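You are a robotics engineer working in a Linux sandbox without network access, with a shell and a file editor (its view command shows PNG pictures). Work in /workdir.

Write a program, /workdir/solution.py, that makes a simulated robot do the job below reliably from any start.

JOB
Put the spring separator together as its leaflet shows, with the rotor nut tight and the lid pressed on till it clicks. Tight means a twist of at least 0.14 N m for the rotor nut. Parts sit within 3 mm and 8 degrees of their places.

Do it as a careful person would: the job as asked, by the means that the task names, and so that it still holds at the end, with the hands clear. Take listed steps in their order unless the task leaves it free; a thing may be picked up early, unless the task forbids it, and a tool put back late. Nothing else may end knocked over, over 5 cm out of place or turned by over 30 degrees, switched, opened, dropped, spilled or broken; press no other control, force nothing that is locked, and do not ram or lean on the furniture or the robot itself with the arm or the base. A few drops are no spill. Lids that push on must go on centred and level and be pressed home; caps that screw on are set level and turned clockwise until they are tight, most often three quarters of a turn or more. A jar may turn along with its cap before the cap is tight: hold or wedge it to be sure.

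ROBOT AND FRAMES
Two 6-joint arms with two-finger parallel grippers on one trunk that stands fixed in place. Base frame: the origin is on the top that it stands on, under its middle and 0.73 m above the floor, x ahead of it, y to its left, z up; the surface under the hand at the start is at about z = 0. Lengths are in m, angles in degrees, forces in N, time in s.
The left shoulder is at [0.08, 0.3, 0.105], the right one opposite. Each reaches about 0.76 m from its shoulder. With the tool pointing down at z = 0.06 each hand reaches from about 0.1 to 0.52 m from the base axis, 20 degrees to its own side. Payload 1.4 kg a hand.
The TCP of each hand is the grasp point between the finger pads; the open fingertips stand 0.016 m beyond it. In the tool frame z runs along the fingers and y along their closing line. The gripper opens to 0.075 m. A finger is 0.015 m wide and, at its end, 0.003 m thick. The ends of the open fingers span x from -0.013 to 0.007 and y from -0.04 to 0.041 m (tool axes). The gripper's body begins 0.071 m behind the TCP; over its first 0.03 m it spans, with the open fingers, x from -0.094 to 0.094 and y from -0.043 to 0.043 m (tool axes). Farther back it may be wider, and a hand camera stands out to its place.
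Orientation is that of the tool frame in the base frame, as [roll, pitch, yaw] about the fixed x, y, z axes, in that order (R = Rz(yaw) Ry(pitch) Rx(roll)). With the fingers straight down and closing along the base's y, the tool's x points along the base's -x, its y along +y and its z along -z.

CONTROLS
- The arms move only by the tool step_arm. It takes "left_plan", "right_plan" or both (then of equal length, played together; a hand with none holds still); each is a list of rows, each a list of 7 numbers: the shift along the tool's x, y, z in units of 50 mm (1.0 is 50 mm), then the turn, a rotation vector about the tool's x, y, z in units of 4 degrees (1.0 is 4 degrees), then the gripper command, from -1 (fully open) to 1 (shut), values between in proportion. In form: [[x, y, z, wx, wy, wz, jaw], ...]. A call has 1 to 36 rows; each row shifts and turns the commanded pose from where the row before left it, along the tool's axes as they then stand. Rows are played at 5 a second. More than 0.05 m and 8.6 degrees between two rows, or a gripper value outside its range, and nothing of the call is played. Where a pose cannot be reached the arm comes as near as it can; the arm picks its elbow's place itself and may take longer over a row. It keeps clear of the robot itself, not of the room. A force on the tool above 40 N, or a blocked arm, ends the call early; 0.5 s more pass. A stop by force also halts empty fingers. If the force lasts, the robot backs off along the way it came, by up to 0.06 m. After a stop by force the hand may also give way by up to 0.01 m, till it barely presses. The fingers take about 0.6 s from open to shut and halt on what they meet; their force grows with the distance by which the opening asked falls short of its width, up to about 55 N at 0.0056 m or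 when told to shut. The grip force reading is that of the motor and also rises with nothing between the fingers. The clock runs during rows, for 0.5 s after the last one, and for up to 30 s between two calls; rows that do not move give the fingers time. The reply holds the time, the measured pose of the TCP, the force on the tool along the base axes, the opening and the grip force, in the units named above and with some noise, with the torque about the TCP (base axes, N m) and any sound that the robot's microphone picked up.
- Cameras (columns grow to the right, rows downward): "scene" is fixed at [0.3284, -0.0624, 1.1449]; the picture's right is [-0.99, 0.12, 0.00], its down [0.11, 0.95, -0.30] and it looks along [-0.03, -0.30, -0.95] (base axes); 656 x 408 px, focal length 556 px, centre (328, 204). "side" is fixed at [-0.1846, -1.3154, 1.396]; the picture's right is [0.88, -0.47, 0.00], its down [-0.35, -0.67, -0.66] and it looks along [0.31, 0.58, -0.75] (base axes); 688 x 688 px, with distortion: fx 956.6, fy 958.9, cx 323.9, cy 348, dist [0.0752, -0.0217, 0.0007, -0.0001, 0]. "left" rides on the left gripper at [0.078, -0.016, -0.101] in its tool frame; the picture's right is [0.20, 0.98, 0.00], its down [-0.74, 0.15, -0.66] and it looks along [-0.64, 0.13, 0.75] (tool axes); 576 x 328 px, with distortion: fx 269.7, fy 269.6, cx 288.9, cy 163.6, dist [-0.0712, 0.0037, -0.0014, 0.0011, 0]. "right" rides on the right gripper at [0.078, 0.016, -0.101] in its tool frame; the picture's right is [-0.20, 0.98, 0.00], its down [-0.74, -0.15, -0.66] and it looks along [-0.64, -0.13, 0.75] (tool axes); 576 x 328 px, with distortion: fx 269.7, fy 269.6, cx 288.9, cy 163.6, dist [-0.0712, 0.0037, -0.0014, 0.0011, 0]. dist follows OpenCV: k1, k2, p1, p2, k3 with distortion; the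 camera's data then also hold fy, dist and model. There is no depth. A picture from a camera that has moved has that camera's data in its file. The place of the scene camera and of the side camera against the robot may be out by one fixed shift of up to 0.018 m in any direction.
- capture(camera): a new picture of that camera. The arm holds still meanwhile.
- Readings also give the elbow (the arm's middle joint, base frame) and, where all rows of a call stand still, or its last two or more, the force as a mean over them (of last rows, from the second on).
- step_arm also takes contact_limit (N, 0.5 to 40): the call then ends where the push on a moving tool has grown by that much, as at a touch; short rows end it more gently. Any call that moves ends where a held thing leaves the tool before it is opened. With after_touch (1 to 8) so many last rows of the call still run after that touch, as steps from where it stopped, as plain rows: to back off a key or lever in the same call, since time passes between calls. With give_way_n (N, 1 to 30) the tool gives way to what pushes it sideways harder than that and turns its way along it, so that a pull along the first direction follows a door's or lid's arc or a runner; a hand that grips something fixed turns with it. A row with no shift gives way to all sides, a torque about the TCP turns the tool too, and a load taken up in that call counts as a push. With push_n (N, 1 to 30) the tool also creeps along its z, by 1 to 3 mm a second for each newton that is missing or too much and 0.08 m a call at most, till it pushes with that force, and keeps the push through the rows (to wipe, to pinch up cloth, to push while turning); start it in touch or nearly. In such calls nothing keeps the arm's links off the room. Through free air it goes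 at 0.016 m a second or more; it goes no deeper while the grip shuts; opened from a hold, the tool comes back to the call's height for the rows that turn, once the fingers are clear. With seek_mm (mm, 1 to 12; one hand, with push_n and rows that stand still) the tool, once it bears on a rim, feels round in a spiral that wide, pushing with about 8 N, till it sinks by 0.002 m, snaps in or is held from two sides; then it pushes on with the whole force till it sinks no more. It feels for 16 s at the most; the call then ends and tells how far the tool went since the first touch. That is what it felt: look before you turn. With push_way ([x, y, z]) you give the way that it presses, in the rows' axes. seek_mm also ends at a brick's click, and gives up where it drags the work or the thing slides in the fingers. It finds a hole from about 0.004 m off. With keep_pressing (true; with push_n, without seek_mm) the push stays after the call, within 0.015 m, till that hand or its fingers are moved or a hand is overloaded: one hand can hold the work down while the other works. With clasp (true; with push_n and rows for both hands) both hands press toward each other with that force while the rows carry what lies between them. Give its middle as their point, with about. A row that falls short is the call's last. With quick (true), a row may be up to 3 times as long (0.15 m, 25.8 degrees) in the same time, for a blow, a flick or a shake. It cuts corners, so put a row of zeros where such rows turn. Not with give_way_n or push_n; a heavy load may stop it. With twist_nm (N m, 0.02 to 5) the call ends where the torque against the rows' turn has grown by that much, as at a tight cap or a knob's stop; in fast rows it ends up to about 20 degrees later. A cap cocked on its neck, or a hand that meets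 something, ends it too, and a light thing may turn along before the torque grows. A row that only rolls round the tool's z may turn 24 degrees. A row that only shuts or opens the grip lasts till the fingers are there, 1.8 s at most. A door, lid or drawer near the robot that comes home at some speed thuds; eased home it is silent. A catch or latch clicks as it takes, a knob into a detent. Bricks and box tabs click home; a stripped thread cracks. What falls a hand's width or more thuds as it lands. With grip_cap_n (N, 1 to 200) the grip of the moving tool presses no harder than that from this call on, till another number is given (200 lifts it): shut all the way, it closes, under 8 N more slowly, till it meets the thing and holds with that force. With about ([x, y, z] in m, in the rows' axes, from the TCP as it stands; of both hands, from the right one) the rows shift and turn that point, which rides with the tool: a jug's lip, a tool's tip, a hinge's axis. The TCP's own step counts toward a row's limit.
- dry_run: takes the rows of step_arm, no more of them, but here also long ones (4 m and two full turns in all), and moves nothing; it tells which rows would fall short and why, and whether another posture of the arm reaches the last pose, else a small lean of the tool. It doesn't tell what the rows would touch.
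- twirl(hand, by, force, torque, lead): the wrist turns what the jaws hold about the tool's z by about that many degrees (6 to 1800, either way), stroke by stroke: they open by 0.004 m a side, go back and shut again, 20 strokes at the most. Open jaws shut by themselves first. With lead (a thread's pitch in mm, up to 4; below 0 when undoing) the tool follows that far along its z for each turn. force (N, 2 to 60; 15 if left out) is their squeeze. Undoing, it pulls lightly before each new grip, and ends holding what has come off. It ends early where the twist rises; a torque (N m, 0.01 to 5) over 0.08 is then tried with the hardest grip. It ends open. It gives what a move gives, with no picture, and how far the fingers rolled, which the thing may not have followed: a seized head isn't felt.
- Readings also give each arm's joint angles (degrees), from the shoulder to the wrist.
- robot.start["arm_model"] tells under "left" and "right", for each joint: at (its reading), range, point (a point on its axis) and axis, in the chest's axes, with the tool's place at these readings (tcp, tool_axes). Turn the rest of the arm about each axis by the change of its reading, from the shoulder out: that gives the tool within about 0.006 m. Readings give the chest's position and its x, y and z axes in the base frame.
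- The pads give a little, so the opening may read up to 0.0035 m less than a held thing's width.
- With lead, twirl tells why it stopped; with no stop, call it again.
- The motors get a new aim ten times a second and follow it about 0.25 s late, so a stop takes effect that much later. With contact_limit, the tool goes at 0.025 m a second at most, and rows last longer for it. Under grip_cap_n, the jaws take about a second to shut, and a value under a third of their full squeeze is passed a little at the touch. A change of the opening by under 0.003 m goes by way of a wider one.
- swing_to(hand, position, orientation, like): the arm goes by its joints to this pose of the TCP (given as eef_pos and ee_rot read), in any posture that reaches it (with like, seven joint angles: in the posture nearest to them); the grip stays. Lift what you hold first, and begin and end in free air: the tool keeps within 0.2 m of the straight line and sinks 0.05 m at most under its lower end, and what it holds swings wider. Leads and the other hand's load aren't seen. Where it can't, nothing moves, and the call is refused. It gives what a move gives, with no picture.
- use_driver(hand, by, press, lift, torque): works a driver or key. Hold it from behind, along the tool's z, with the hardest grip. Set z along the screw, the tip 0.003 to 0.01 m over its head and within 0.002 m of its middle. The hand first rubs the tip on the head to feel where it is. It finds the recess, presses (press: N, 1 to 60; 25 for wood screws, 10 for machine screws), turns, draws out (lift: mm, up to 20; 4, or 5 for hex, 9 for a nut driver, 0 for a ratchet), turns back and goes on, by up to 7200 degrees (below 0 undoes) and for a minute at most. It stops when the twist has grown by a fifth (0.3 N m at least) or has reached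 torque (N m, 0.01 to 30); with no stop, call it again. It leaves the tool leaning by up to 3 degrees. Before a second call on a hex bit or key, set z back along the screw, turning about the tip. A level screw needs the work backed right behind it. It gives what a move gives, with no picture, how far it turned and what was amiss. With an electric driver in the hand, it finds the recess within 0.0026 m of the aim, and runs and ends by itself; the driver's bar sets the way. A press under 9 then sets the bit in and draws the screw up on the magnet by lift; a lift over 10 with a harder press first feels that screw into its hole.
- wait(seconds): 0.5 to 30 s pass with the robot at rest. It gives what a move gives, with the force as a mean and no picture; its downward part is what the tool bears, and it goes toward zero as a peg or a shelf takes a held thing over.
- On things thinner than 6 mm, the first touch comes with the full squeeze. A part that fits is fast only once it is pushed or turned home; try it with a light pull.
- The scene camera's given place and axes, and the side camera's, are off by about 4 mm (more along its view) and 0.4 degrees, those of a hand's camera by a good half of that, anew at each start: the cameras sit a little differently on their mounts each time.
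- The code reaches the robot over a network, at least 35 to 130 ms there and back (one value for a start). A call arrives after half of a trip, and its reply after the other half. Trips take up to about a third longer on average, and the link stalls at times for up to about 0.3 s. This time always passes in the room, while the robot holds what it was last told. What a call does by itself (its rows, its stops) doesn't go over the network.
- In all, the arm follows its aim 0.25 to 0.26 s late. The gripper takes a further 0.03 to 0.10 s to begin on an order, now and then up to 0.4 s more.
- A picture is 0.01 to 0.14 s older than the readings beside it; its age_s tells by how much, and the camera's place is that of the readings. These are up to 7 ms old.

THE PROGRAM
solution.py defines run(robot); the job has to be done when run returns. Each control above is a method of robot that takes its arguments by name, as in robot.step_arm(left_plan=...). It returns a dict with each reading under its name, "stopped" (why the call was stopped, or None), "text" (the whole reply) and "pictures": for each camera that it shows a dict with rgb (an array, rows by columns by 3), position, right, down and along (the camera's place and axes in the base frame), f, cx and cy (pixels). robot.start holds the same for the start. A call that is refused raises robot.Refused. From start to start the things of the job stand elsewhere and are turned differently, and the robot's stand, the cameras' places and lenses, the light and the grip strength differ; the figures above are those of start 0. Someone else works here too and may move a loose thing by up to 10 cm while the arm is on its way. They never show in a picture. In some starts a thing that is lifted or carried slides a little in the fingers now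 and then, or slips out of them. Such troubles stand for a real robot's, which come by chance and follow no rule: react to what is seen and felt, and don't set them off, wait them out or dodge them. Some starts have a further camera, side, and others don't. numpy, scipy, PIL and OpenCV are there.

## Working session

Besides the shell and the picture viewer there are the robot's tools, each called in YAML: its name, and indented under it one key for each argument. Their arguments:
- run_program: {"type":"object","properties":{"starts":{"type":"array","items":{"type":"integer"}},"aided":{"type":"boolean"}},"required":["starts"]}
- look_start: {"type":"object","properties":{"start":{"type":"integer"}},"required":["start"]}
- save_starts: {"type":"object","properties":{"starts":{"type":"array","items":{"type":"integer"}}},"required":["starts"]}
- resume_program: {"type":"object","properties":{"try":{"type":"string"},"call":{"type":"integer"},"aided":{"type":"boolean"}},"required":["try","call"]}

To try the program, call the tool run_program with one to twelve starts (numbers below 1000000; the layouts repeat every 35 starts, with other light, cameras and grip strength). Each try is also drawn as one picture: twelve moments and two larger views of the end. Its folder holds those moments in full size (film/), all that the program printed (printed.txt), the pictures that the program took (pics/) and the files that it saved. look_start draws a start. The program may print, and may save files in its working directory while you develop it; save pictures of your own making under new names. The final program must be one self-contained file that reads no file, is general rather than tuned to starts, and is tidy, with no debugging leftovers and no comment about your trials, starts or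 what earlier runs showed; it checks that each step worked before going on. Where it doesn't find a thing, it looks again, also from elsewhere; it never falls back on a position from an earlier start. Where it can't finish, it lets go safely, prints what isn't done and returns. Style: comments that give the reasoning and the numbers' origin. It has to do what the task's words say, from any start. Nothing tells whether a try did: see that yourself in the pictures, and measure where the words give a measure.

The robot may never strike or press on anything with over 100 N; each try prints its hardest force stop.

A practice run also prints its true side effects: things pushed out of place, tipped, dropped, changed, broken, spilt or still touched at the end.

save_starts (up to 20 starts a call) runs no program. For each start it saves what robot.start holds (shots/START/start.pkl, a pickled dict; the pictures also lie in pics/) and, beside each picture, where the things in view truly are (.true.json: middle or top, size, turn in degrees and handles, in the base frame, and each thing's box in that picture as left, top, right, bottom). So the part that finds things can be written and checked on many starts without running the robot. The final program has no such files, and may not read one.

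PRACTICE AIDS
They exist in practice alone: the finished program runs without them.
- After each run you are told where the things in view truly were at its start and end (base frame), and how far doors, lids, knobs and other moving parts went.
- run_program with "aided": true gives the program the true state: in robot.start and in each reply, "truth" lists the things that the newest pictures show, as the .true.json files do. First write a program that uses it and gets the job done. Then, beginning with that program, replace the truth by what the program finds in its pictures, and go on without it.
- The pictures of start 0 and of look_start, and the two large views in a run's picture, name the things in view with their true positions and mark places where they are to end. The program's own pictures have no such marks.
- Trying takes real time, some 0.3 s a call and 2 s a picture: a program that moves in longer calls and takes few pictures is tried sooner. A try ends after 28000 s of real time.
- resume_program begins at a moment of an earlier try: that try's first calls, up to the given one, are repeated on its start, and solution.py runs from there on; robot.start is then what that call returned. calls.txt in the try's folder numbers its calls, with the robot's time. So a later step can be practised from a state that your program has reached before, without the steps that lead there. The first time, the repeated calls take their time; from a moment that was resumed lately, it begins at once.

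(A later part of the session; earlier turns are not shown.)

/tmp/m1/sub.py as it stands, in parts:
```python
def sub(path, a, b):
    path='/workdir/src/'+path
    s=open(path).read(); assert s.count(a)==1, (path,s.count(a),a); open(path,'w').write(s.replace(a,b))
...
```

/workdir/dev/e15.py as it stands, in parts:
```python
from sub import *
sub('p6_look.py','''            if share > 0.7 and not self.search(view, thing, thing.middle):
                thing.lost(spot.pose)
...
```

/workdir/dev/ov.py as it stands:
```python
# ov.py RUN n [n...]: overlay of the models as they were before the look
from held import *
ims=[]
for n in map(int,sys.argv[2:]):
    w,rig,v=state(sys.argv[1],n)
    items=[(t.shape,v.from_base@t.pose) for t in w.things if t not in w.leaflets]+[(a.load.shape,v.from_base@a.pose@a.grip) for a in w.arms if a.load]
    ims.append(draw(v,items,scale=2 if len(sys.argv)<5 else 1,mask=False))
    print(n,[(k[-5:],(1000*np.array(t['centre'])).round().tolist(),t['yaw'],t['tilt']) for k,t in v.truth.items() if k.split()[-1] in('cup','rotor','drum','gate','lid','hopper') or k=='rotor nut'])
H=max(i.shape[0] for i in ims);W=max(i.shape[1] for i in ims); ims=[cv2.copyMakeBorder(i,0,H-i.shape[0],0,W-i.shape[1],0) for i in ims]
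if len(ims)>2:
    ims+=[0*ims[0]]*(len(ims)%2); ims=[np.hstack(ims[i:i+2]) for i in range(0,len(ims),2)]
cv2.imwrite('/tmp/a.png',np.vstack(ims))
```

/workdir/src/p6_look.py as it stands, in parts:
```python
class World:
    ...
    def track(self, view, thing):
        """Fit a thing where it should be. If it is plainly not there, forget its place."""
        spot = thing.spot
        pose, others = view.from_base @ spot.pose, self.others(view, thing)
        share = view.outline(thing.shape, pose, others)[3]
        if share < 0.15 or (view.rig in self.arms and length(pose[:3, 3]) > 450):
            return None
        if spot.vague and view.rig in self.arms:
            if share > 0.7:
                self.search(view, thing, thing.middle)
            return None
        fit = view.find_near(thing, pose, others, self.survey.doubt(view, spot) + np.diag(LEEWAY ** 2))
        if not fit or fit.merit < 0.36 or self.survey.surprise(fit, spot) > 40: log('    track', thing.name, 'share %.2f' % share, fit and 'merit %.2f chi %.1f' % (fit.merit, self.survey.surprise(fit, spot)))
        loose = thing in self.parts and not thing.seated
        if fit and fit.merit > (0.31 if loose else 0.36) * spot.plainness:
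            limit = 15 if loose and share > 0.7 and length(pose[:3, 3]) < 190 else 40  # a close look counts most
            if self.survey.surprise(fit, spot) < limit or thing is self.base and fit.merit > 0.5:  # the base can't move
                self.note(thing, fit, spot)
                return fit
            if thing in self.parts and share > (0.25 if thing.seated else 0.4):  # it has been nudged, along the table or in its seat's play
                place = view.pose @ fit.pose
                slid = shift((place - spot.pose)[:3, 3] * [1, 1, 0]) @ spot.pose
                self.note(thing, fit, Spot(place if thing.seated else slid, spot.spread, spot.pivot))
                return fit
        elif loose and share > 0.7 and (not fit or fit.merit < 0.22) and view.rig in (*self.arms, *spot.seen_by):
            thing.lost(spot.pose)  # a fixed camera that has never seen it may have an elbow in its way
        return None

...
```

```bash
cd /workdir; cat src/p3_view.py; cat dev/t54.py
```

```text
# ---------------------------------------------------------------- pictures

# Colours as log(red / green), log(blue / green) and log(green), each less the
# table's in the same picture, which takes out the camera's cast and exposure.
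# Each entry holds the middle and the spread of the three.
COLOURS = {
    'blue': ((-0.72, 0.82, -0.6), (0.22, 0.16, 0.8)),
    'orange': ((0.46, -0.65, -0.25), (0.12, 0.35, 0.6)),
    'grey': ((-0.23, 0.27, 0.05), (0.035, 0.045, 0.3)),
    'steel': ((-0.20, 0.24, 0.3), (0.045, 0.055, 0.33)),
    'cream': ((-0.16, 0.135, 0.35), (0.03, 0.04, 0.3)),
    'black': ((-0.18, 0.24, -0.72), (0.055, 0.07, 0.28)),
    'paper': ((-0.20, 0.21, 0.55), (0.04, 0.05, 0.25)),
    'wood': ((0.08, -0.12, -0.15), (0.025, 0.05, 0.4)),
}
FAR = 3000.0  # beyond everything on the table


class View:
    """One picture, taken by `rig` at `joints`. A `pose` is in the camera's frame, a `place` in the base frame."""

    def __init__(self, picture, rig, joints):
        self.rig, self.joints = rig, joints
        self.rgb = picture['rgb'].astype(np.float32)
        self.size = np.array(self.rgb.shape[1::-1])
        self.focal = np.array([picture['f'], picture.get('fy', picture['f'])])
        self.centre = np.array([picture['cx'], picture['cy']]) - 0.5  # counted from a pixel's middle
        self.lens = np.array(picture.get('dist', np.zeros(5)), float)
        self.robot_depth = np.full(self.rgb.shape[:2], FAR, np.float32)
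        self.solids = []  # the shapes and poses of the things known, which hide the table
        self.tints = {}
        self.refresh()

    def refresh(self):
        """Take up what has been learnt of the camera's errors."""
        self.pose = self.rig.camera(self.joints, self.rig.errors)
        self.from_base = inverse(self.pose)

    def project(self, points):
        depth = np.where(points[..., 2] > 10, points[..., 2], np.nan)
        x, y = points[..., 0] / depth, points[..., 1] / depth
        k1, k2, p1, p2, k3 = self.lens
        r = x * x + y * y
        gain = np.where(r < 3, 1 + r * (k1 + r * (k2 + r * k3)), np.nan)  # the lens model folds back far out
        return np.stack([x * gain + 2 * p1 * x * y + p2 * (r + 2 * x * x),
                         y * gain + 2 * p2 * x * y + p1 * (r + 2 * y * y)], -1) * self.focal + self.centre

    def rays(self, pixels):
        flat = ((np.asarray(pixels, float) - self.centre) / self.focal).reshape(-1, 1, 2)
        flat = cv2.undistortPoints(flat, np.eye(3), self.lens).reshape(-1, 2)
        return unit(np.c_[flat, np.ones(len(flat))])

    def shows(self, points):
        """Which points lie in the picture and not behind the robot."""
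        pixels = np.nan_to_num(self.project(points), nan=-1)
        inside = ((pixels > 3) & (pixels < self.size - 4)).all(-1)
        u, v = np.round(pixels * inside[:, None]).astype(int).T
        return inside & (length(points) < self.robot_depth[v, u])

    def cover_balls(self, centres, radii):
        pixels, far = self.project(centres), length(centres)
        for i in np.argsort(-far):
            if far[i] > 2 * radii[i] and np.isfinite(pixels[i]).all():
                size = radii[i] * self.focal[0] / centres[i, 2]
                cv2.circle(self.robot_depth, tuple(pixels[i].astype(int)), int(size) + 1, float(far[i]), -1)

    def cover_block(self, corners, margin):
        pixels = self.project(corners)
        outline = cv2.convexHull(pixels[np.isfinite(pixels).all(1)].astype(np.int32))
        cv2.fillConvexPoly(self.robot_depth, outline, 0)
        cv2.polylines(self.robot_depth, [outline], True, 0, 2 * margin)

    @cached_property
    def sharp(self):
        """Log brightness, so that an edge counts the same in shade and in sun; 20 keeps the grain of black down."""
        return np.log(cv2.GaussianBlur(self.rgb, (0, 0), 0.6) + 20)

    @cached_property
    def hues(self):
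        red, green, blue = np.moveaxis(np.log(cv2.GaussianBlur(self.rgb, (0, 0), 0.9) + 8), -1, 0)
        hues = np.dstack([red - green, blue - green, green])
        spots = apply(self.from_base, TABLE_GRID)
        spots = spots[self.shows(spots)]
        u, v = np.round(self.project(spots[~hidden_by(self.solids, spots)])).astype(int).T
        found = hues[v, u]
        brown = found[(found[:, 0] - found[:, 1] > 0.3) & (np.abs(found[:, 0] - 0.25) < 0.2)]
        if len(brown) > 10:
            self.rig.table_hue = np.median(brown, 0)
        return hues - self.rig.table_hue

    def tint(self, colour):
        """From 0 to 1, how well each pixel has this colour."""
        if colour not in self.tints:
            middle, spread = np.float32(COLOURS[colour])
            off = (((self.hues - middle) / spread) ** 2).sum(-1)
            self.tints[colour] = np.float32((self.robot_depth == FAR) / (1 + (off / 6) ** 3))
        return self.tints[colour]

    @cached_property
    def ridges(self):
        """From 0 to 1, how clearly an edge crosses each pixel, for eight directions of its normal."""
        image = cv2.GaussianBlur(self.sharp, (0, 0), 0.7)
        gx, gy = cv2.Sobel(image, -1, 1, 0) / 8, cv2.Sobel(image, -1, 0, 1) / 8
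        slopes = np.float32([length(gx * np.cos(a) + gy * np.sin(a)) for a in np.arange(8) * np.pi / 8])
        clear = np.maximum(slopes - np.roll(slopes, 4, 0), 0)
        return clear / (clear + 0.04)

    def outline(self, shape, pose, others):
        """The edge points to be seen: on the shape, in the picture, their normals there, and their share of all."""
        eye = inverse(pose)[:3, 3]
        points, tangents = shape.edges(eye)
        # Points closer than two pixels would only repeat each other.
        stride = max(1, round(2 * length(eye - shape.middle) / (shape.pitch * self.focal[0])))
        points, tangents = points[::stride], tangents[::stride]
        keep = np.flatnonzero(~shape.hides(eye, points))
        whole = max(len(keep), 1)
        keep = keep[self.shows(apply(pose, points[keep]))]
        keep = keep[~hidden_by(others, apply(pose, points[keep]))]
        pixels = self.project(apply(pose, points[keep]))
        along = unit(self.project(apply(pose, points[keep] + 0.1 * tangents[keep])) - pixels)
        return points[keep], pixels, np.c_[-along[:, 1], along[:, 0]], len(keep) / whole

    def slopes(self, pose, points, twists):
        """How the points' pixels move with each twist."""
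        return 100 * (self.project(apply(pose @ motion(0.01 * twists), points)) - self.project(apply(pose, points)))

    def sweep(self, thing, pose, others, ways, discount=0):
        """Slide the model to and fro by two twists; gives the best score (0 to 1) and the pose that has it.

        The `discount` keeps a turn that hides the drum's chute from winning for having fewer edges to miss.
        """
        points, pixels, normals, share = self.outline(thing.shape, pose, others)
        if len(points) < 12:
            return 0.0, pose
        weight = min(1, 0.6 + share) * (1 - discount * max(0, 1 - 5 * (points[:, 0] > thing.shape.telltale).mean()))
        some = slice(None, None, 1 + len(points) // 150)
        points, pixels, normals = points[some], pixels[some], normals[some]
        slopes = np.nan_to_num(self.slopes(pose, points, ways))
        first, second = (np.linspace(-1, 1, 2 * int(np.clip(length(slope).mean() / 2, 3, 30)) + 1)  # 2 px steps
                         for slope in slopes)
        moves = first[:, None, None, None] * slopes[0] + second[:, None, None] * slopes[1]

        def sample(maps, layer, at):
            u, v = np.moveaxis((moves + at + 0.5).astype(np.int32), -1, 0)
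            return maps[layer, np.clip(v, 0, self.size[1] - 1), np.clip(u, 0, self.size[0] - 1)]

        # The thing's colour should be on the model beside each edge, and not off it.
        back, sides = inverse(pose), (pixels + 2 * normals, pixels - 2 * normals)
        on = thing.shape.hides(back[:3, 3], apply(back, FAR * self.rays(np.vstack(sides))))
        tints = np.concatenate([sample(self.tint(thing.colour)[None], 0, side) for side in sides], -1)
        colour = tints @ np.where(on, 1 / max(on.sum(), 1), -0.7 / max((~on).sum(), 1))
        way = np.round(np.arctan2(normals[:, 1], normals[:, 0]) * 8 / np.pi).astype(int) % 8
        score = 0.65 * sample(self.ridges, way, pixels).mean(-1) + 0.35 * colour
        i, j = np.unravel_index(score.argmax(), score.shape)
        return weight * float(score.max()), pose @ motion(first[i] * ways[0] + second[j] * ways[1])

    def find_on_table(self, thing, seed, lies, others, reach, swing):
        """The best score and place within `reach` of the seed and a turn of `swing`, in ever finer rounds."""
        place, period = shift(seed) @ lies, thing.period if abs(lies[2, 2]) > 0.99 else 360
        size = thing.shape.radius * self.focal[0] / length(self.pose[:3, 3] - place[:3, 3])
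        step = np.clip(300 / size, 2, 15)  # moves the model's rim by five pixels
        near = 4 * thing.shape.radius / size
        for reach, swing, step in ((reach, swing, 3 * step), (max(reach / 2, near), swing, step),
                                   (near, 0.7 * step, step / 3)):
            count = int(min(swing, period / 2) / step + 0.5)
            pivot = shift((place @ inverse(lies))[:3, 3])
            turned = pivot @ turn(Z, step * np.arange(-count, count + 1)) @ inverse(pivot) @ place
            score, pose = best_of(self.sweep(thing, self.from_base @ T, others, reach * T[:2, :3] @ np.eye(3, 6), 0.12)
                                  for T in turned)
            place = self.pose @ pose
        return score, place

    def find_near(self, thing, pose, others, doubt):
        """The best fit within three standard deviations; `doubt` is the pose's covariance in the thing's frame."""
        points, _, normals, _ = self.outline(thing.shape, pose, others)
        if len(points) < 12:
            return None
        # Search along the ways of being wrong that move the edges most.
        root = np.linalg.cholesky(doubt)
        moves = np.nan_to_num((self.slopes(pose, points, root.T) * normals).sum(-1))
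        ways, sizes, _ = np.linalg.svd(moves, full_matrices=False)
        ways, pixels = 3 * (root @ ways).T, 3 * sizes / np.sqrt(len(points))
        for share, pair, outer in ((1, [0, 1], 2), (0.4, [0, 1], 3), (0.4, [2, 3], 4), (0.15, [0, 1], 5)):
            count = int(min(share * pixels[outer] / 2.5, 5))
            score, pose = best_of(self.sweep(thing, pose @ motion(share * t * ways[outer]), others, share * ways[pair])
                                  for t in np.arange(-count, count + 1) / max(count, 1))
            if pixels[0] < 8:
                break
        return self.align(thing, pose, others, doubt, score)

    def blobs(self, thing, others):
        """Places on the table with much of the thing's colour, the best first."""
        xs, ys = (np.arange(TABLE_GRID[0, i], TABLE_GRID[-1, i], 4) for i in (0, 1))
        height = max(thing.rests[0][2] @ [*thing.shape.middle, 1], 13)  # 13 is over the base's plate and ring
        spots = np.stack(np.meshgrid(xs, ys, height, indexing='ij'), -1).reshape(-1, 3)
        points = apply(self.from_base, spots)
        clear = np.flatnonzero(self.shows(points))
        clear = clear[~hidden_by(others, points[clear])]
        u, v = np.round(self.project(points[clear])).astype(int).T
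        plan = np.zeros((len(xs), len(ys)), np.float32)
        plan.flat[clear] = self.tint(thing.colour)[v, u]
        size = thing.shape.radius / 4
        plan = cv2.GaussianBlur(plan, (0, 0), 0.4 * size) - 0.7 * cv2.GaussianBlur(plan, (0, 0), size)
        window = np.ones((2 * int(0.7 * size) + 1,) * 2)
        peaks = np.flatnonzero((plan == cv2.dilate(plan, window)) & (plan > 0.08))
        return spots[peaks[np.argsort(-plan.flat[peaks])]] * [1, 1, 0]

    def nearest_edges(self, pixels, normals, width):
        """How far along each normal the likeliest edge lies, and how strong it is."""
        t = np.arange(-np.ceil(2.5 * width) - 1, np.ceil(2.5 * width) + 1.01, 0.5)
        profile = 0
        for aside in (-1, 0, 1):
            grid = np.float32((pixels + aside * normals[:, ::-1] * [-1, 1])[:, None] + t[:, None] * normals[:, None])
            profile = profile + cv2.remap(self.sharp, grid, None, cv2.INTER_LINEAR, borderMode=cv2.BORDER_REPLICATE)
        # Back from the log: an edge lies where the plain brightness is half way.
        level = np.exp(profile / 3)
        slope = length((level[:, 2:] - level[:, :-2]) / level.mean(1, keepdims=True))
        before, peak, after, t = slope[:, :-2], slope[:, 1:-1], slope[:, 2:], t[2:-2]
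        merit = np.where((peak >= before) & (peak > after), np.sqrt(peak) * np.exp(-0.5 * (t / width) ** 2), 0)
        pick = np.arange(len(pixels)), merit.argmax(1)
        found = merit[pick] > 0
        bend = np.minimum(before[pick] - 2 * peak[pick] + after[pick], -1e-9)
        return t[pick[1]] + 0.25 * found * (before[pick] - after[pick]) / bend, peak[pick] * found

    def align(self, thing, pose, others, doubt, score):
        """Pull the model onto the picture's edges, to a fraction of a pixel."""
        start, firmness = pose, inverse(doubt)
        for width in (2, 1.5, 1.2, 1, 1):
            points, pixels, normals, share = self.outline(thing.shape, pose, others)
            if len(points) < 12:
                return None
            # The models are true to about half a mm, which from very near is more than a pixel.
            coarse = np.maximum(0.5 * self.focal[0] / length(apply(pose, points)), 1)
            gaps, strength = self.nearest_edges(pixels, normals, width * np.median(coarse))
            gaps /= coarse
            J = np.nan_to_num((self.slopes(pose, points, np.eye(6)) * normals).sum(-1) / coarse).T
            step, home = np.zeros(6), twist_of(inverse(pose) @ start)
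            for _ in range(4):
                weight = np.minimum(strength / 0.12, 1) / (1 + ((gaps - J @ step) / (0.5 * width)) ** 2) / width ** 2
                H, b = J.T @ (J * weight[:, None]), J.T @ (weight * gaps)
                step = np.linalg.solve(H + firmness, b + firmness @ home)
            pose = pose @ motion(step)
        matched = (np.abs(gaps - J @ step) < 0.7) & (strength > 0.03)
        telling = matched[(points[:, 0] > thing.shape.telltale) | thing.seated]
        sure = len(telling) >= min(20, len(points))
        merit = score * min(matched.mean(), 1.3 * telling.mean() if sure else 1)
        # Blur moves an outline by up to a quarter of a mm, which makes the thing seem nearer or farther,
        # and tipped toward the camera: a small one (radius 22) by up to 8 degrees, the drum by a half.
        sight = inverse(pose)[:3, 3] - points.mean(0)
        depth = np.r_[sight, 0, 0, 0] * 0.25 / thing.shape.radius
        tips = adjoint(shift(points.mean(0)))[:, 3:] @ np.cross(unit(sight), np.eye(3)) * (63 / thing.shape.radius) ** 2
        return Fit(self, pose, H, b - H @ step, np.outer(depth, depth) + tips @ tips.T, merit, share, sure)


class Fit(NamedTuple):
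    view: View
    pose: np.ndarray
    H: np.ndarray   # what the edges alone say: a twist x from this pose costs x'Hx - 2b'x
    b: np.ndarray
    slop: np.ndarray  # the covariance of what it may be off by, whatever H says
    merit: float    # right fits have 0.5 to 0.8, wrong ones seldom over 0.35
    share: float    # how much of the thing is in view
    sure: bool      # whether that is enough to tell its turn


def best_of(scored):
    return max(scored, key=lambda pair: pair[0])


def hidden_by(others, points):
    """Which points (camera frame) lie behind one of the other (shape, pose) pairs."""
    hidden, ways = np.zeros(len(points), bool), unit(points)
    for shape, pose in others:
        middle = apply(pose, shape.middle[None])[0]
        near = length(np.cross(ways, middle)) < shape.radius
        if near.any():
            back = inverse(pose)
            hidden[near] |= shape.hides(back[:3, 3], apply(back, points[near]))
    return hidden


# The part of the table that the two arms can reach, every 20 mm.
TABLE_GRID = np.array([(x, y, 0.0) for x in range(-60, 661, 20) for y in range(-720, 501, 20)])


from held import *
import re
for run in sys.argv[1:]:
    L=open(folder(run)+'/log.txt').read().split('\n')
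    level=None; n=None
    for l in L:
        if re.match(r'\[\d+\]',l): n=int(l[1:-1])
        if l.startswith('ERRAND'): level=None
        if l.startswith('   slot'):
            w,arm,v=state(run,n); d=w.drum
            if level is None: level=d.pose
            pose=v.from_base@level
            fit=v.find_near(d,pose,w.others(v,d),np.diag(np.array([1.1,1.1,1.1,1.6,1.6,1.6])**2))
            t=v.truth.get('separator drum')
            print(run,n,l[3:12],fit and ('%.2f share %.2f'%(fit.merit,fit.share),twist_of(inverse(pose)@fit.pose), 'slot dz %.1f'%(apply(inverse(pose)@fit.pose,np.array([[68,0,47.5]]))[0,2]-47.5)),t and (t['tilt'],t['centre']))
```

```bash
cd /workdir/dev; export OMP_NUM_THREADS=1 OPENBLAS_NUM_THREADS=1; timeout 500 python3 t54.py 30s31 2>&1 | tail -40; cat held.py | head -40
```

```text
30s31 288 slot 1.0  ('0.31 share 0.74', array([-0.04, -0.43, -0.66, -0.81, -0.4 ,  0.13]), 'slot dz -0.2') (0, [0.298, -0.065, 0.101])
30s31 297 slot 1.0  ('0.34 share 0.72', array([ 0.24, -0.1 , -0.35, -0.13, -0.04,  0.07]), 'slot dz -0.3') (0, [0.298, -0.065, 0.101])
30s31 306 slot 1.0  ('0.30 share 0.75', array([-0.03, -0.25, -0.6 , -0.79, -0.38,  0.81]), 'slot dz -0.2') (0, [0.299, -0.065, 0.101])
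30s31 314 slot 1.0  ('0.31 share 0.73', array([-0.42, -0.42, -0.43, -0.51, -0.36,  0.18]), 'slot dz -0.0') (0, [0.298, -0.065, 0.101])
30s31 325 slot 1.0  ('0.32 share 0.75', array([-0.57, -0.47, -0.43, -0.19, -0.08,  0.47]), 'slot dz -0.3') (0, [0.298, -0.065, 0.101])
30s31 337 slot 1.0  ('0.30 share 0.71', array([-0.22, -0.14, -0.57, -0.58, -0.12,  0.44]), 'slot dz -0.4') (0, [0.298, -0.065, 0.101])
30s31 347 slot 1.0  ('0.30 share 0.75', array([-1.48, -0.92, -0.83, -1.02, -0.47,  1.2 ]), 'slot dz -0.3') (0, [0.299, -0.063, 0.101])
30s31 377 slot 1.0  ('0.35 share 0.73', array([ 0.6 ,  0.14, -0.  ,  0.02, -0.33,  0.49]), 'slot dz 0.4') (0, [0.299, -0.064, 0.101])
30s31 386 slot 1.0  ('0.35 share 0.72', array([ 1.02,  0.22, -0.12,  0.18, -0.37,  0.71]), 'slot dz 0.3') (0, [0.299, -0.064, 0.101])
30s31 398 slot 1.0  ('0.31 share 0.72', array([ 0.62, -0.25, -0.16,  0.06, -0.41,  1.01]), 'slot dz 0.3') (0, [0.299, -0.064, 0.101])
30s31 400 slot 2.5  ('0.34 share 0.73', array([ 0.72, -0.25, -0.01,  0.27, -0.28,  1.2 ]), 'slot dz 0.3') (0, [0.299, -0.064, 0.101])
30s31 408 slot 1.0  ('0.32 share 0.74', array([ 1.03, -0.18, -0.03,  0.12, -0.33,  0.32]), 'slot dz 0.4') (0, [0.299, -0.065, 0.101])
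30s31 419 slot 1.0  ('0.36 share 0.60', array([1.21, 0.42, 0.29, 0.81, 0.  , 0.08]), 'slot dz 0.3') (0, [0.299, -0.065, 0.101])
30s31 428 slot 1.0  ('0.30 share 0.58', array([ 0.58, -0.36,  0.56,  0.83,  0.05,  0.28]), 'slot dz 0.5') (0, [0.299, -0.065, 0.101])
30s31 436 slot 1.0  ('0.32 share 0.71', array([-0.12, -0.42, -0.16,  0.22, -0.29,  0.58]), 'slot dz 0.2') (0, [0.299, -0.064, 0.101])
30s31 466 slot 1.0  ('0.34 share 0.72', array([-0.11, -0.35,  0.07, -0.02, -0.2 ,  0.22]), 'slot dz 0.3') (0, [0.299, -0.064, 0.101])
30s31 468 slot 2.5  ('0.32 share 0.72', array([-0.52, -0.39, -0.07,  0.4 , -0.13,  0.25]), 'slot dz 0.1') (0, [0.299, -0.064, 0.101])
30s31 476 slot 1.0  ('0.35 share 0.73', array([ 0.54,  0.42,  0.02,  0.04, -0.27,  0.24]), 'slot dz 0.3') (0, [0.299, -0.065, 0.101])
30s31 484 slot 1.0  ('0.32 share 0.66', array([ 0.13, -0.9 , -0.12, -0.62, -0.2 ,  0.42]), 'slot dz 0.1') (0, [0.299, -0.065, 0.101])
30s31 492 slot 1.0  ('0.30 share 0.65', array([ 0.05, -0.17, -0.08,  0.04, -0.21,  0.42]), 'slot dz 0.2') (0, [0.299, -0.065, 0.101])
30s31 500 slot 1.0  ('0.37 share 0.73', array([ 0.4 ,  0.04, -0.01,  0.01, -0.14,  0.36]), 'slot dz 0.2') (0, [0.299, -0.065, 0.101])
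30s31 502 slot 2.5  ('0.30 share 0.73', array([-0.38, -0.87,  0.08,  0.05, -0.14,  0.6 ]), 'slot dz 0.2') (0, [0.299, -0.065, 0.101])
30s31 510 slot 1.0  ('0.32 share 0.69', array([ 0.33,  0.43, -0.33,  0.19, -0.02,  0.41]), 'slot dz -0.3') (0, [0.299, -0.065, 0.101])
30s31 520 slot 1.0  ('0.31 share 0.68', array([ 0.03, -0.09,  0.04,  0.09,  0.1 ,  0.42]), 'slot dz -0.1') (0, [0.299, -0.065, 0.101])
30s31 552 slot 1.0  ('0.64 share 0.52', array([ 0.61,  1.03, -0.18,  0.19,  0.  , -0.15]), 'slot dz -0.2') (0, [0.299, -0.065, 0.101])
30s31 554 slot 2.5  ('0.70 share 0.55', array([-0.01,  0.15, -0.18,  0.18, -0.01,  0.08]), 'slot dz -0.2') (0, [0.299, -0.065, 0.101])
30s31 556 slot 4.0  ('0.60 share 0.52', array([ 0.75,  0.82, -0.16,  0.08,  0.12, -0.17]), 'slot dz -0.3') (0, [0.299, -0.065, 0.101])
30s31 558 slot 5.5  ('0.69 share 0.49', array([ 0.77,  0.84, -0.37,  0.21, -0.01, -0.24]), 'slot dz -0.4') (0, [0.299, -0.064, 0.101])
from util import *
from pics import load,image,folder
import sol,glob; sol.VERBOSE=False
class R: pass
def state(run,n):
    s,c=load(run); R.start=s; w=World(R); S=pickle.load(open(folder(run)+'/states.pkl','rb'))[n]
    everything=[w.base,w.rest]+w.leaflets+w.parts
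    for r,e in zip(w.arms+w.cameras,S['errors']): r.errors=e
    for t,p in zip(everything,S['poses']):
        if p: t.spot=Spot(p[0],SEATED if p[1] else STANDING); t.seated=p[1]
    for a,(q,o,l,g) in zip(w.arms,S['arms']): a.joints,a.opening,a.load,a.grip=q,o,l and everything[l],g; a.aim=a.chain.forward(q)
    name,p=list(c[n-1][2]['pictures'].items())[0]; p=dict(p); p['rgb']=cv2.imdecode(p['rgb'],1)
    rig=[r for r in w.arms+w.cameras if r.name==name][0]
    v=w.view(rig,p); v.truth={t['name']:t for t in c[n-1][2].get('truth',[])}
    return w,rig,v
def crop(view,items,box,k):
    im=draw(view,items,scale=k,mask=False); x0,y0,x1,y1=box; return im[y0*k:y1*k,x0*k:x1*k]
```

```bash
cd /workdir; grep -n "ERRAND\|SETBACK\|^verify\|^square\|^released\|slot \|   drum" runs/030_start31/log.txt | sed -n 1,120p | cut -c1-190
```

```text
73:ERRAND right catch cup seat w 55 gap 71 down 1.00 cam 155 t 50.8
97:released catch cup [-0.48  0.27  0.35 -0.03  0.15 -0.  ]
99:ERRAND right rotor seat w 20 gap 36 down 0.97 cam 104 t 78.5
137:released rotor [ 0.44  0.54  0.04  0.14  0.06 -0.11]
139:ERRAND right rotor nut seat w 24.2 gap 40.2 down 0.97 cam 97 t 123.9
171:released rotor nut [ 0.02 -0.22  5.3   0.02 -0.01  0.  ]
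262:ERRAND right drum seat w 24 gap 40 down 0.71 cam 61 t 378.2
300:released drum [ 0.79  0.26  0.28  0.41 -0.07  0.52]
303:ERRAND right chute gate seat w 21.6 gap 37.6 down 0.88 cam 20 t 434.0
330:   slot 1.0 [ 0.67 -0.87 17.27 -0.11 -0.58 -0.07] F [-0.3  0.7 -0.2] M [-0.03 -0.06 -0.02] lag [-0.06  0.03  0.15 -0.35 -0.01  0.04] open 21.0
331:   drum [-0. -0.  0. -0. -0. -0.]
346:   slot 1.0 [ 0.33 -1.79 18.41 -0.79 -0.48 -0.15] F [-2.   0.4  0.2] M [-0.05 -0.06 -0.02] lag [-0.17 -0.15  0.32 -0.54 -0.13 -0.01] open 21.0
347:   drum [-0. -0.  0. -0. -0. -0.]
362:   slot 1.0 [-0.89 -0.31 16.48  0.29 -0.98 -0.57] F [-1.2  1.  -2.3] M [-0.01 -0.04 -0.02] lag [-0.11 -0.08  0.36 -0.48  0.04  0.13] open 21.0
363:   drum [ 0.  0.  0. -0. -0.  0.]
377:   slot 1.0 [ 0.24 -0.41 16.97  0.   -1.26 -0.66] F [-0.8 -0.5 -0.2] M [-0.05 -0.05 -0.03] lag [-0.1  -0.21  0.46 -0.69 -0.06  0.24] open 21.0
378:   drum [ 0.  0.  0. -0. -0.  0.]
395:   slot 1.0 [ 0.17  0.87 17.1   0.28  0.31 -0.18] F [-2.1  0.9 -1.6] M [-0.02 -0.02 -0.04] lag [ 0.02 -0.07  0.16 -0.22  0.13  0.16] open 21.0
396:   drum [ 0.  0.  0. -0. -0.  0.]
414:   slot 1.0 [ 0.51 -0.79 18.7  -0.26 -1.54 -0.2 ] F [-2.8  0.4 -0.6] M [-0.07 -0.05 -0.08] lag [-0.14 -0.09  0.3  -0.51 -0.1   0.06] open 21.0
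415:   drum [ 0.  0.  0. -0. -0.  0.]
431:   slot 1.0 [-0.19 -0.8  16.44  0.05 -0.24 -0.52] F [-1.3  0.1 -0.6] M [-0.01  0.02 -0.01] lag [-0.1  -0.04  0.35 -0.59  0.02  0.28] open 21.0
432:   drum [ 0.  0.  0. -0. -0.  0.]
436:SETBACK the gate does not go in
444:ERRAND right chute gate seat w 21.6 gap 37.6 down 0.87 cam 16 t 548.9
470:   slot 1.0 [-0.53  0.05 15.03  0.52 -0.01 -0.31] F [-2.4  1.6 -0.7] M [ 0.    0.01 -0.05] lag [-0.11  0.01  0.31 -0.37 -0.05 -0.08] open 21.0
471:   drum [ 0.  0.  0.  0.  0. -0.]
485:   slot 1.0 [ 0.43 -0.65 17.02  0.46 -0.84 -0.62] F [-3.1  1.7 -1.3] M [ 0.01 -0.02 -0.07] lag [-0.12 -0.15  0.44 -0.7  -0.05  0.22] open 21.0
486:   drum [ 0.  0.  0. -0. -0.  0.]
503:   slot 1.0 [-0.44 -0.89 16.35  0.59  0.01 -0.89] F [-1.2 -0.6 -0.1] M [-0.06 -0.02 -0.03] lag [-0.14  0.08  0.13 -0.28  0.03  0.09] open 21.0
504:   drum [ 0.29 -0.15 -0.05 -0.05 -0.2   0.37]
509:   slot 2.5 [-0.08 -0.97 16.66 -0.31 -0.61 -0.03] F [-0.2  0.6  0.5] M [-0.03  0.    0.01] lag [-0.17 -0.09  0.26 -0.33 -0.06 -0.05] open 21.0
510:   drum [ 0.29 -0.15 -0.05 -0.05 -0.2   0.37]
524:   slot 1.0 [-0.53  0.05 15.88  0.74 -0.17 -0.51] F [-0.7  0.2 -1.1] M [-0.04  0.02 -0.01] lag [-0.16 -0.1   0.37 -0.39 -0.06  0.05] open 21.0
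525:   drum [ 0.  0.  0.  0.  0. -0.]
542:   slot 1.0 [ 0.51 -1.78 18.22 -0.17 -0.55 -0.44] F [-1.2  0.9  0.3] M [-0.01 -0.05 -0.02] lag [-0.19 -0.06  0.3  -0.5  -0.14  0.08] open 21.0
543:   drum [ 0.  0.  0.  0.  0. -0.]
557:   slot 1.0 [ 0.41 -2.51 18.58 -0.11 -0.71 -0.56] F [-0.6  0.4  0.2] M [-0.03 -0.02  0.01] lag [-0.2  -0.08  0.25 -0.52 -0.15  0.13] open 21.0
558:   drum [ 0.  0.  0. -0. -0.  0.]
571:   slot 1.0 [-0.34 -0.63 17.32  0.8  -0.64 -1.07] F [ 0.2 -0.4  0.3] M [-0.03 -0.03 -0.01] lag [-0.11 -0.11  0.29 -0.47  0.05  0.22] open 21.0
572:   drum [ 0. -0.  0. -0.  0.  0.]
576:SETBACK the gate does not go in
584:ERRAND right chute gate seat w 21.6 gap 37.6 down 0.87 cam 16 t 657.0
609:   slot 1.0 [ 0.53  0.73 15.71  1.27 -0.87 -0.81] F [-1.4  0.6 -1.7] M [-0.01  0.   -0.01] lag [-0.04 -0.08  0.38 -0.52  0.06  0.23] open 21.0
610:   drum [ 0.01 -0.03 -0.01 -0.   -0.08  0.02]
615:   slot 2.5 [ 0.35 -0.39 15.6   0.48 -0.35 -0.26] F [-0.3 -0.3 -0.8] M [0.   0.07 0.01] lag [-0.18  0.07  0.18 -0.29 -0.13  0.1 ] open 21.0
616:   drum [ 0.01 -0.03 -0.01 -0.   -0.08  0.02]
629:   slot 1.0 [ 0.26 -0.07 16.67  0.9  -0.99 -0.25] F [-1.5  0.4 -1.6] M [-0.05 -0.02 -0.02] lag [-0.09  0.09  0.13 -0.2  -0.04 -0.05] open 21.0
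630:   drum [-0. -0.  0.  0. -0. -0.]
644:   slot 1.0 [ 0.29 -0.31 18.09  0.1  -0.08 -0.04] F [-2.5  0.7 -0.6] M [-0.01 -0.01 -0.02] lag [-0.11 -0.    0.11 -0.14 -0.1  -0.08] open 21.0
645:   drum [-0. -0.  0.  0. -0. -0.]
659:   slot 1.0 [ 0.06 -0.35 17.72  0.62 -0.73 -0.63] F [-1.2  0.  -0.5] M [-0.02  0.01  0.01] lag [-0.11 -0.09  0.21 -0.38  0.08  0.13] open 21.0
660:   drum [-0. -0.  0.  0. -0. -0.]
673:   slot 1.0 [-0.91  0.36 15.88  0.68 -0.06 -0.64] F [ 4.8 -0.3  1.4] M [-0.09 -0.02  0.  ] lag [-0.12 -0.09  0.37 -0.42 -0.02  0.15] open 21.0
674:   drum [ 0.06 -0.02  0.   -0.   -0.    0.09]
679:   slot 2.5 [ 0.26  0.97 15.53  0.37 -0.01 -0.1 ] F [ 4.7 -2.7  1.8] M [0.08 0.07 0.06] lag [-0.07  0.06  0.1  -0.12 -0.05 -0.04] open 21.0
680:   drum [ 0.06 -0.02  0.   -0.   -0.    0.09]
694:   slot 1.0 [ 0.85 -2.36 18.16 -0.32 -1.08 -0.16] F [-5.   2.  -2.1] M [-0.09 -0.02 -0.09] lag [-0.13  0.02  0.25 -0.54 -0.12  0.1 ] open 21.0
695:   drum [ 0.  0.  0. -0.  0.  0.]
711:   slot 1.0 [ 0.29 -0.84 17.92 -0.24 -0.16  0.13] F [-4.6  2.1 -1.7] M [-0.08 -0.01 -0.08] lag [-0.08 -0.08  0.22 -0.34 -0.12 -0.04] open 21.0
712:   drum [ 0.  0.  0. -0.  0.  0.]
716:SETBACK the gate does not go in
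724:ERRAND right chute gate seat w 21.6 gap 37.6 down 0.87 cam 143 t 758.4
752:   slot 1.0 [-1.26  0.78 17.04  0.14  0.62  0.27] F [-2.3  2.5 -0.4] M [-0.05  0.   -0.01] lag [ 0.19  0.14 -0.19 -0.27 -0.04  0.33] open 21.0
753:   drum [ 0.1   0.01 -0.01 -0.   -0.02 -0.03]
759:   slot 2.5 [-1.11  2.72 18.03  0.37 -0.17 -0.23] F [ 1.5 -0.5 -0.2] M [0.02 0.02 0.  ] lag [ 0.16  0.11 -0.28 -0.31 -0.12  0.41] open 21.0
760:   drum [ 0.09 -0.01 -0.01 -0.01 -0.02 -0.01]
766:   slot 4.0 [-0.66  0.67 16.71  0.03  0.48 -0.27] F [0.6 0.5 1.1] M [0.01 0.01 0.  ] lag [ 0.1   0.02 -0.28 -0.05 -0.03  0.28] open 21.0
767:   drum [ 0.14 -0.   -0.01 -0.01 -0.03 -0.03]
773:   slot 5.5 [-0.34 -0.38 14.34 -0.07  0.56  0.41] F [-4.4  2.4 -1. ] M [ 0.12  0.   -0.01] lag [ 0.07  0.23 -0.36  0.23 -0.17 -0.09] open 21.0
774:   drum [ 0.17 -0.   -0.01 -0.01 -0.04 -0.04]
782:released chute gate [-0.28  0.57 -0.04 -0.61 -1.44  1.28]
786:verify chute gate True [-1.04  0.56 -1.37  0.54 -2.12  0.56]
789:ERRAND right lid seat w 32 gap 48 down 0.87 cam 78 t 811.6
817:released lid [ 0.11  0.39  0.43  0.09  0.09 -0.  ]
819:ERRAND right hopper seat w 56 gap 72 down 0.92 cam 111 t 847.1
846:released hopper [-0.38 -0.1  -0.03  0.12 -0.07  0.  ]
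854:verify chute gate True [-0.75  0.29 -1.22 -0.14 -0.69  0.81]
```

```bash
cd /workdir/dev; export OMP_NUM_THREADS=1 OPENBLAS_NUM_THREADS=1; python3 ov.py 30s31 288 552; ls -la /tmp/a.png
```

```text
288 [('h cup', [298.0, -129.0, 34.0], -117.0, 0), ('rotor', [298.0, -32.0, 86.0], 180.0, 0), (' drum', [298.0, -65.0, 101.0], -90.0, 0), (' gate', [299.0, -101.0, 135.0], 91.0, 0), ('opper', [409.0, -210.0, 23.0], -77.0, 0), ('r nut', [298.0, -32.0, 106.0], -122.0, 0), ('m lid', [201.0, 2.0, 14.0], -48.0, 0)]
552 [('h cup', [298.0, -129.0, 34.0], -117.0, 0), ('rotor', [298.0, -32.0, 86.0], 180.0, 0), (' drum', [299.0, -65.0, 101.0], -89.0, 0), (' gate', [300.0, -100.0, 136.0], 92.0, 1), ('opper', [409.0, -210.0, 23.0], -77.0, 0), ('r nut', [298.0, -32.0, 106.0], -122.0, 0), ('m lid', [201.0, 2.0, 14.0], -48.0, 0)]
-rw-r--r-- 1 agent agent 1773227 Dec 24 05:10 /tmp/a.png
```

View /tmp/a.png

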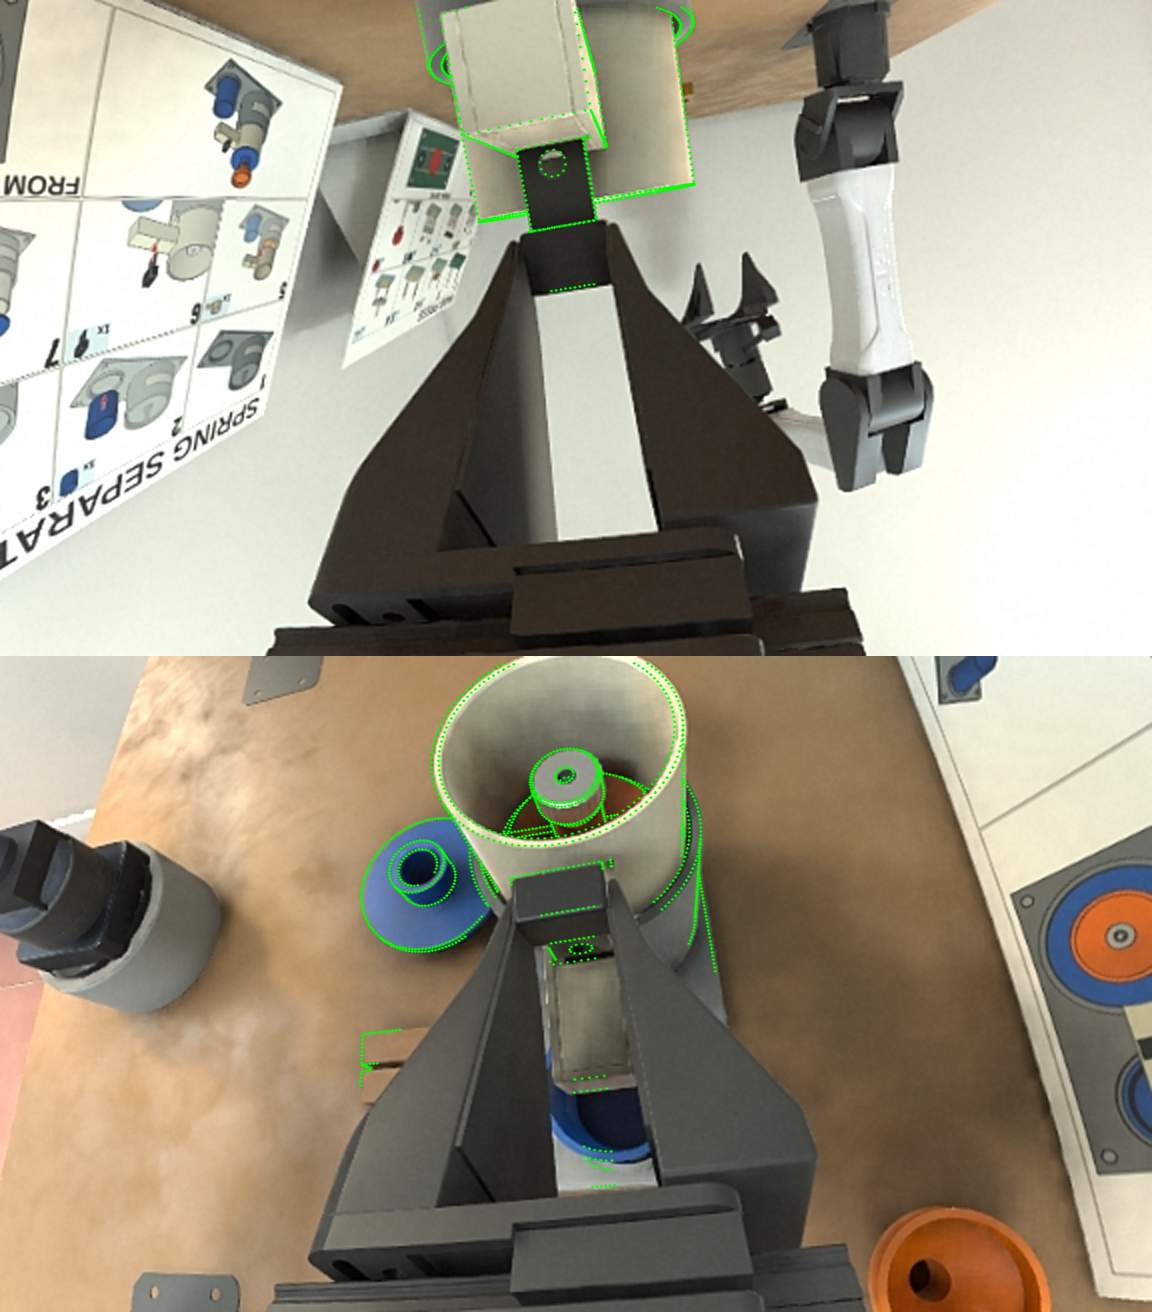

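```bash
cd /workdir/dev; cat > e16.py <<'EOF'
from sub import *
sub('p6_look.py', """        if fit and fit.merit > (0.31 if loose else 0.36) * spot.plainness:
""", """        # A hand that holds the gate may see the cream drum from low down, against the pale wall.
        faint = thing is self.drum and any(arm.load is self.gate for arm in self.arms)
        if fit and fit.merit > (0.24 if faint else 0.31 if loose else 0.36) * spot.plainness:
""")
EOF
cat sub.py; python3 e16.py; cat build.sh; ./build.sh; cd ..; cat src/p9_debug.py
```

```text
def sub(path, a, b):
    path='/workdir/src/'+path
    s=open(path).read(); assert s.count(a)==1, (path,s.count(a),a); open(path,'w').write(s.replace(a,b))
def cut(path, a, z, b):
    path='/workdir/src/'+path
    s=open(path).read(); assert s.count(a)==1,(path,s.count(a),a); i=s.index(a); j=s.index(z,i) if z else len(s); open(path,'w').write(s[:i]+b+s[j:])
#!/bin/bash
cd /workdir; cat src/p[0-9]*.py $1 > dev/sol.py; cp dev/sol.py solution.py

# DEBUG
import pickle, time, traceback, sys, types, io
np.set_printoptions(linewidth=200, suppress=True, precision=2)
VERBOSE = True
RESUME = None
LOG = []
def log(*a):
    if VERBOSE: LOG.append(' '.join(map(str, a)))
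    if VERBOSE == 2: print(LOG[-1])

def extra(r):
    return {k: v for k, v in r.items() if k not in ('t', 'stopped', 'text', 'pictures', 'truth', 'taken', 'stops so far') and not k.startswith('chest') and not any(k.startswith(s + t) for s in ('left', 'right') for t in ('_', ' joints'))} or ''

def truth(r, *names):
    return [(t['name'][-5:], np.round(1000 * np.array(t['centre'])), t['yaw'], t['tilt']) for t in r.get('truth', []) if t['name'] in names]

class Recorder:
    def __init__(s, robot):
        s.robot, s.start, s.Refused, s.calls = robot, robot.start, robot.Refused, []
    def __getattr__(s, name):
        if name.startswith('__'): raise AttributeError(name)
        def call(**k):
            if len(s.calls) > 900: raise RuntimeError('too long')
            try:
                r = getattr(s.robot, name)(**k)
            except s.Refused as e:
                s.calls.append((name, k, str(e))); raise
            c = dict(r); c['pictures'] = {n: {**p, 'rgb': cv2.imencode('.png', p['rgb'])[1]} for n, p in r.get('pictures', {}).items()}
            s.calls.append((name, k, c))
            if name == 'capture': log('[%d]' % len(s.calls))
            return r
        return call
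    def save(s):
        with open('log.txt', 'w') as f: f.write('\n'.join(LOG) + '\n')
        with open('rec.pkl', 'wb') as f: pickle.dump((dict(s.start), s.calls), f)
        with open('states.pkl', 'wb') as f: pickle.dump(STATES, f)
        with open('ckpt.pkl', 'wb') as f: pickle.dump(CKPT, f)

STATES, CKPT = {}, {}
_view = World.view
def _spy(w, rig, picture=None):
    v = _view(w, rig, picture)
    if hasattr(w.robot, 'calls'):
        everything = [w.base, w.rest] + w.leaflets + w.parts
        STATES[len(w.robot.calls)] = dict(errors=[r.errors.copy() for r in w.arms + w.cameras], poses=[t.spot and (t.pose.copy(), t.seated) for t in everything],
            arms=[(a.joints, a.opening, a.load and everything.index(a.load), a.grip) for a in w.arms])
    return v
World.view = _spy

def _shared(w):
    out = {'robot': w.robot}
    for i, t in enumerate([w.base, w.rest] + w.leaflets + w.parts):
        out['shape%d' % i] = t.shape
        if t in w.parts: out['grasps%d' % i] = t.grasps
    return out

def checkpoint(fitter):
    w = fitter.world
    if not hasattr(w.robot, 'calls'): return
    ids = {id(v): k for k, v in _shared(w).items()}
    class P(pickle.Pickler):
        def persistent_id(s, o):
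            if isinstance(o, type) and globals().get(o.__name__) is o and o.__module__ == Fitter.__module__: return 'class:' + o.__name__
            return ids.get(id(o))
    replies = [a.reply for a in w.arms]
    for a in w.arms: a.reply = {k: v for k, v in a.reply.items() if k != 'pictures'}
    f = io.BytesIO()
    try: P(f).dump(fitter)
    except Exception as e: log('ckpt failed', e)
    CKPT[len(w.robot.calls)] = f.getvalue(); log('CKPT', len(w.robot.calls))

def restore(folder, n, robot):
    start = pickle.load(open(folder + '/rec.pkl', 'rb'))[0]
    w = World(types.SimpleNamespace(start=start)); w.robot = robot; shared = _shared(w)
    class U(pickle.Unpickler):
        def persistent_load(s, k): return globals()[k[6:]] if k.startswith('class:') else shared[k]
    f = U(io.BytesIO(pickle.load(open(folder + '/ckpt.pkl', 'rb'))[n])).load()
    for a, b in zip(f.world.parts, w.parts):
        for k in ('tips', 'rests', 'slants', 'entries', 'over', 'twist'): setattr(a, k, getattr(b, k))
    Spot.vague = False
    return f, start

def run(robot):
    robot = Recorder(robot); t0 = time.time(), time.process_time()
    try:
        fitter = None
        if RESUME:
            fitter, robot.start = restore(*RESUME, robot)
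            robot.calls = [('skip', {}, '')] * RESUME[1]
        main(robot, fitter)
    except Exception:
        log(traceback.format_exc()); print(traceback.format_exc()[-600:])
    print('calls', len(robot.calls), 'real %.0f cpu %.0f' % (time.time() - t0[0], time.process_time() - t0[1]))
    robot.save()
```

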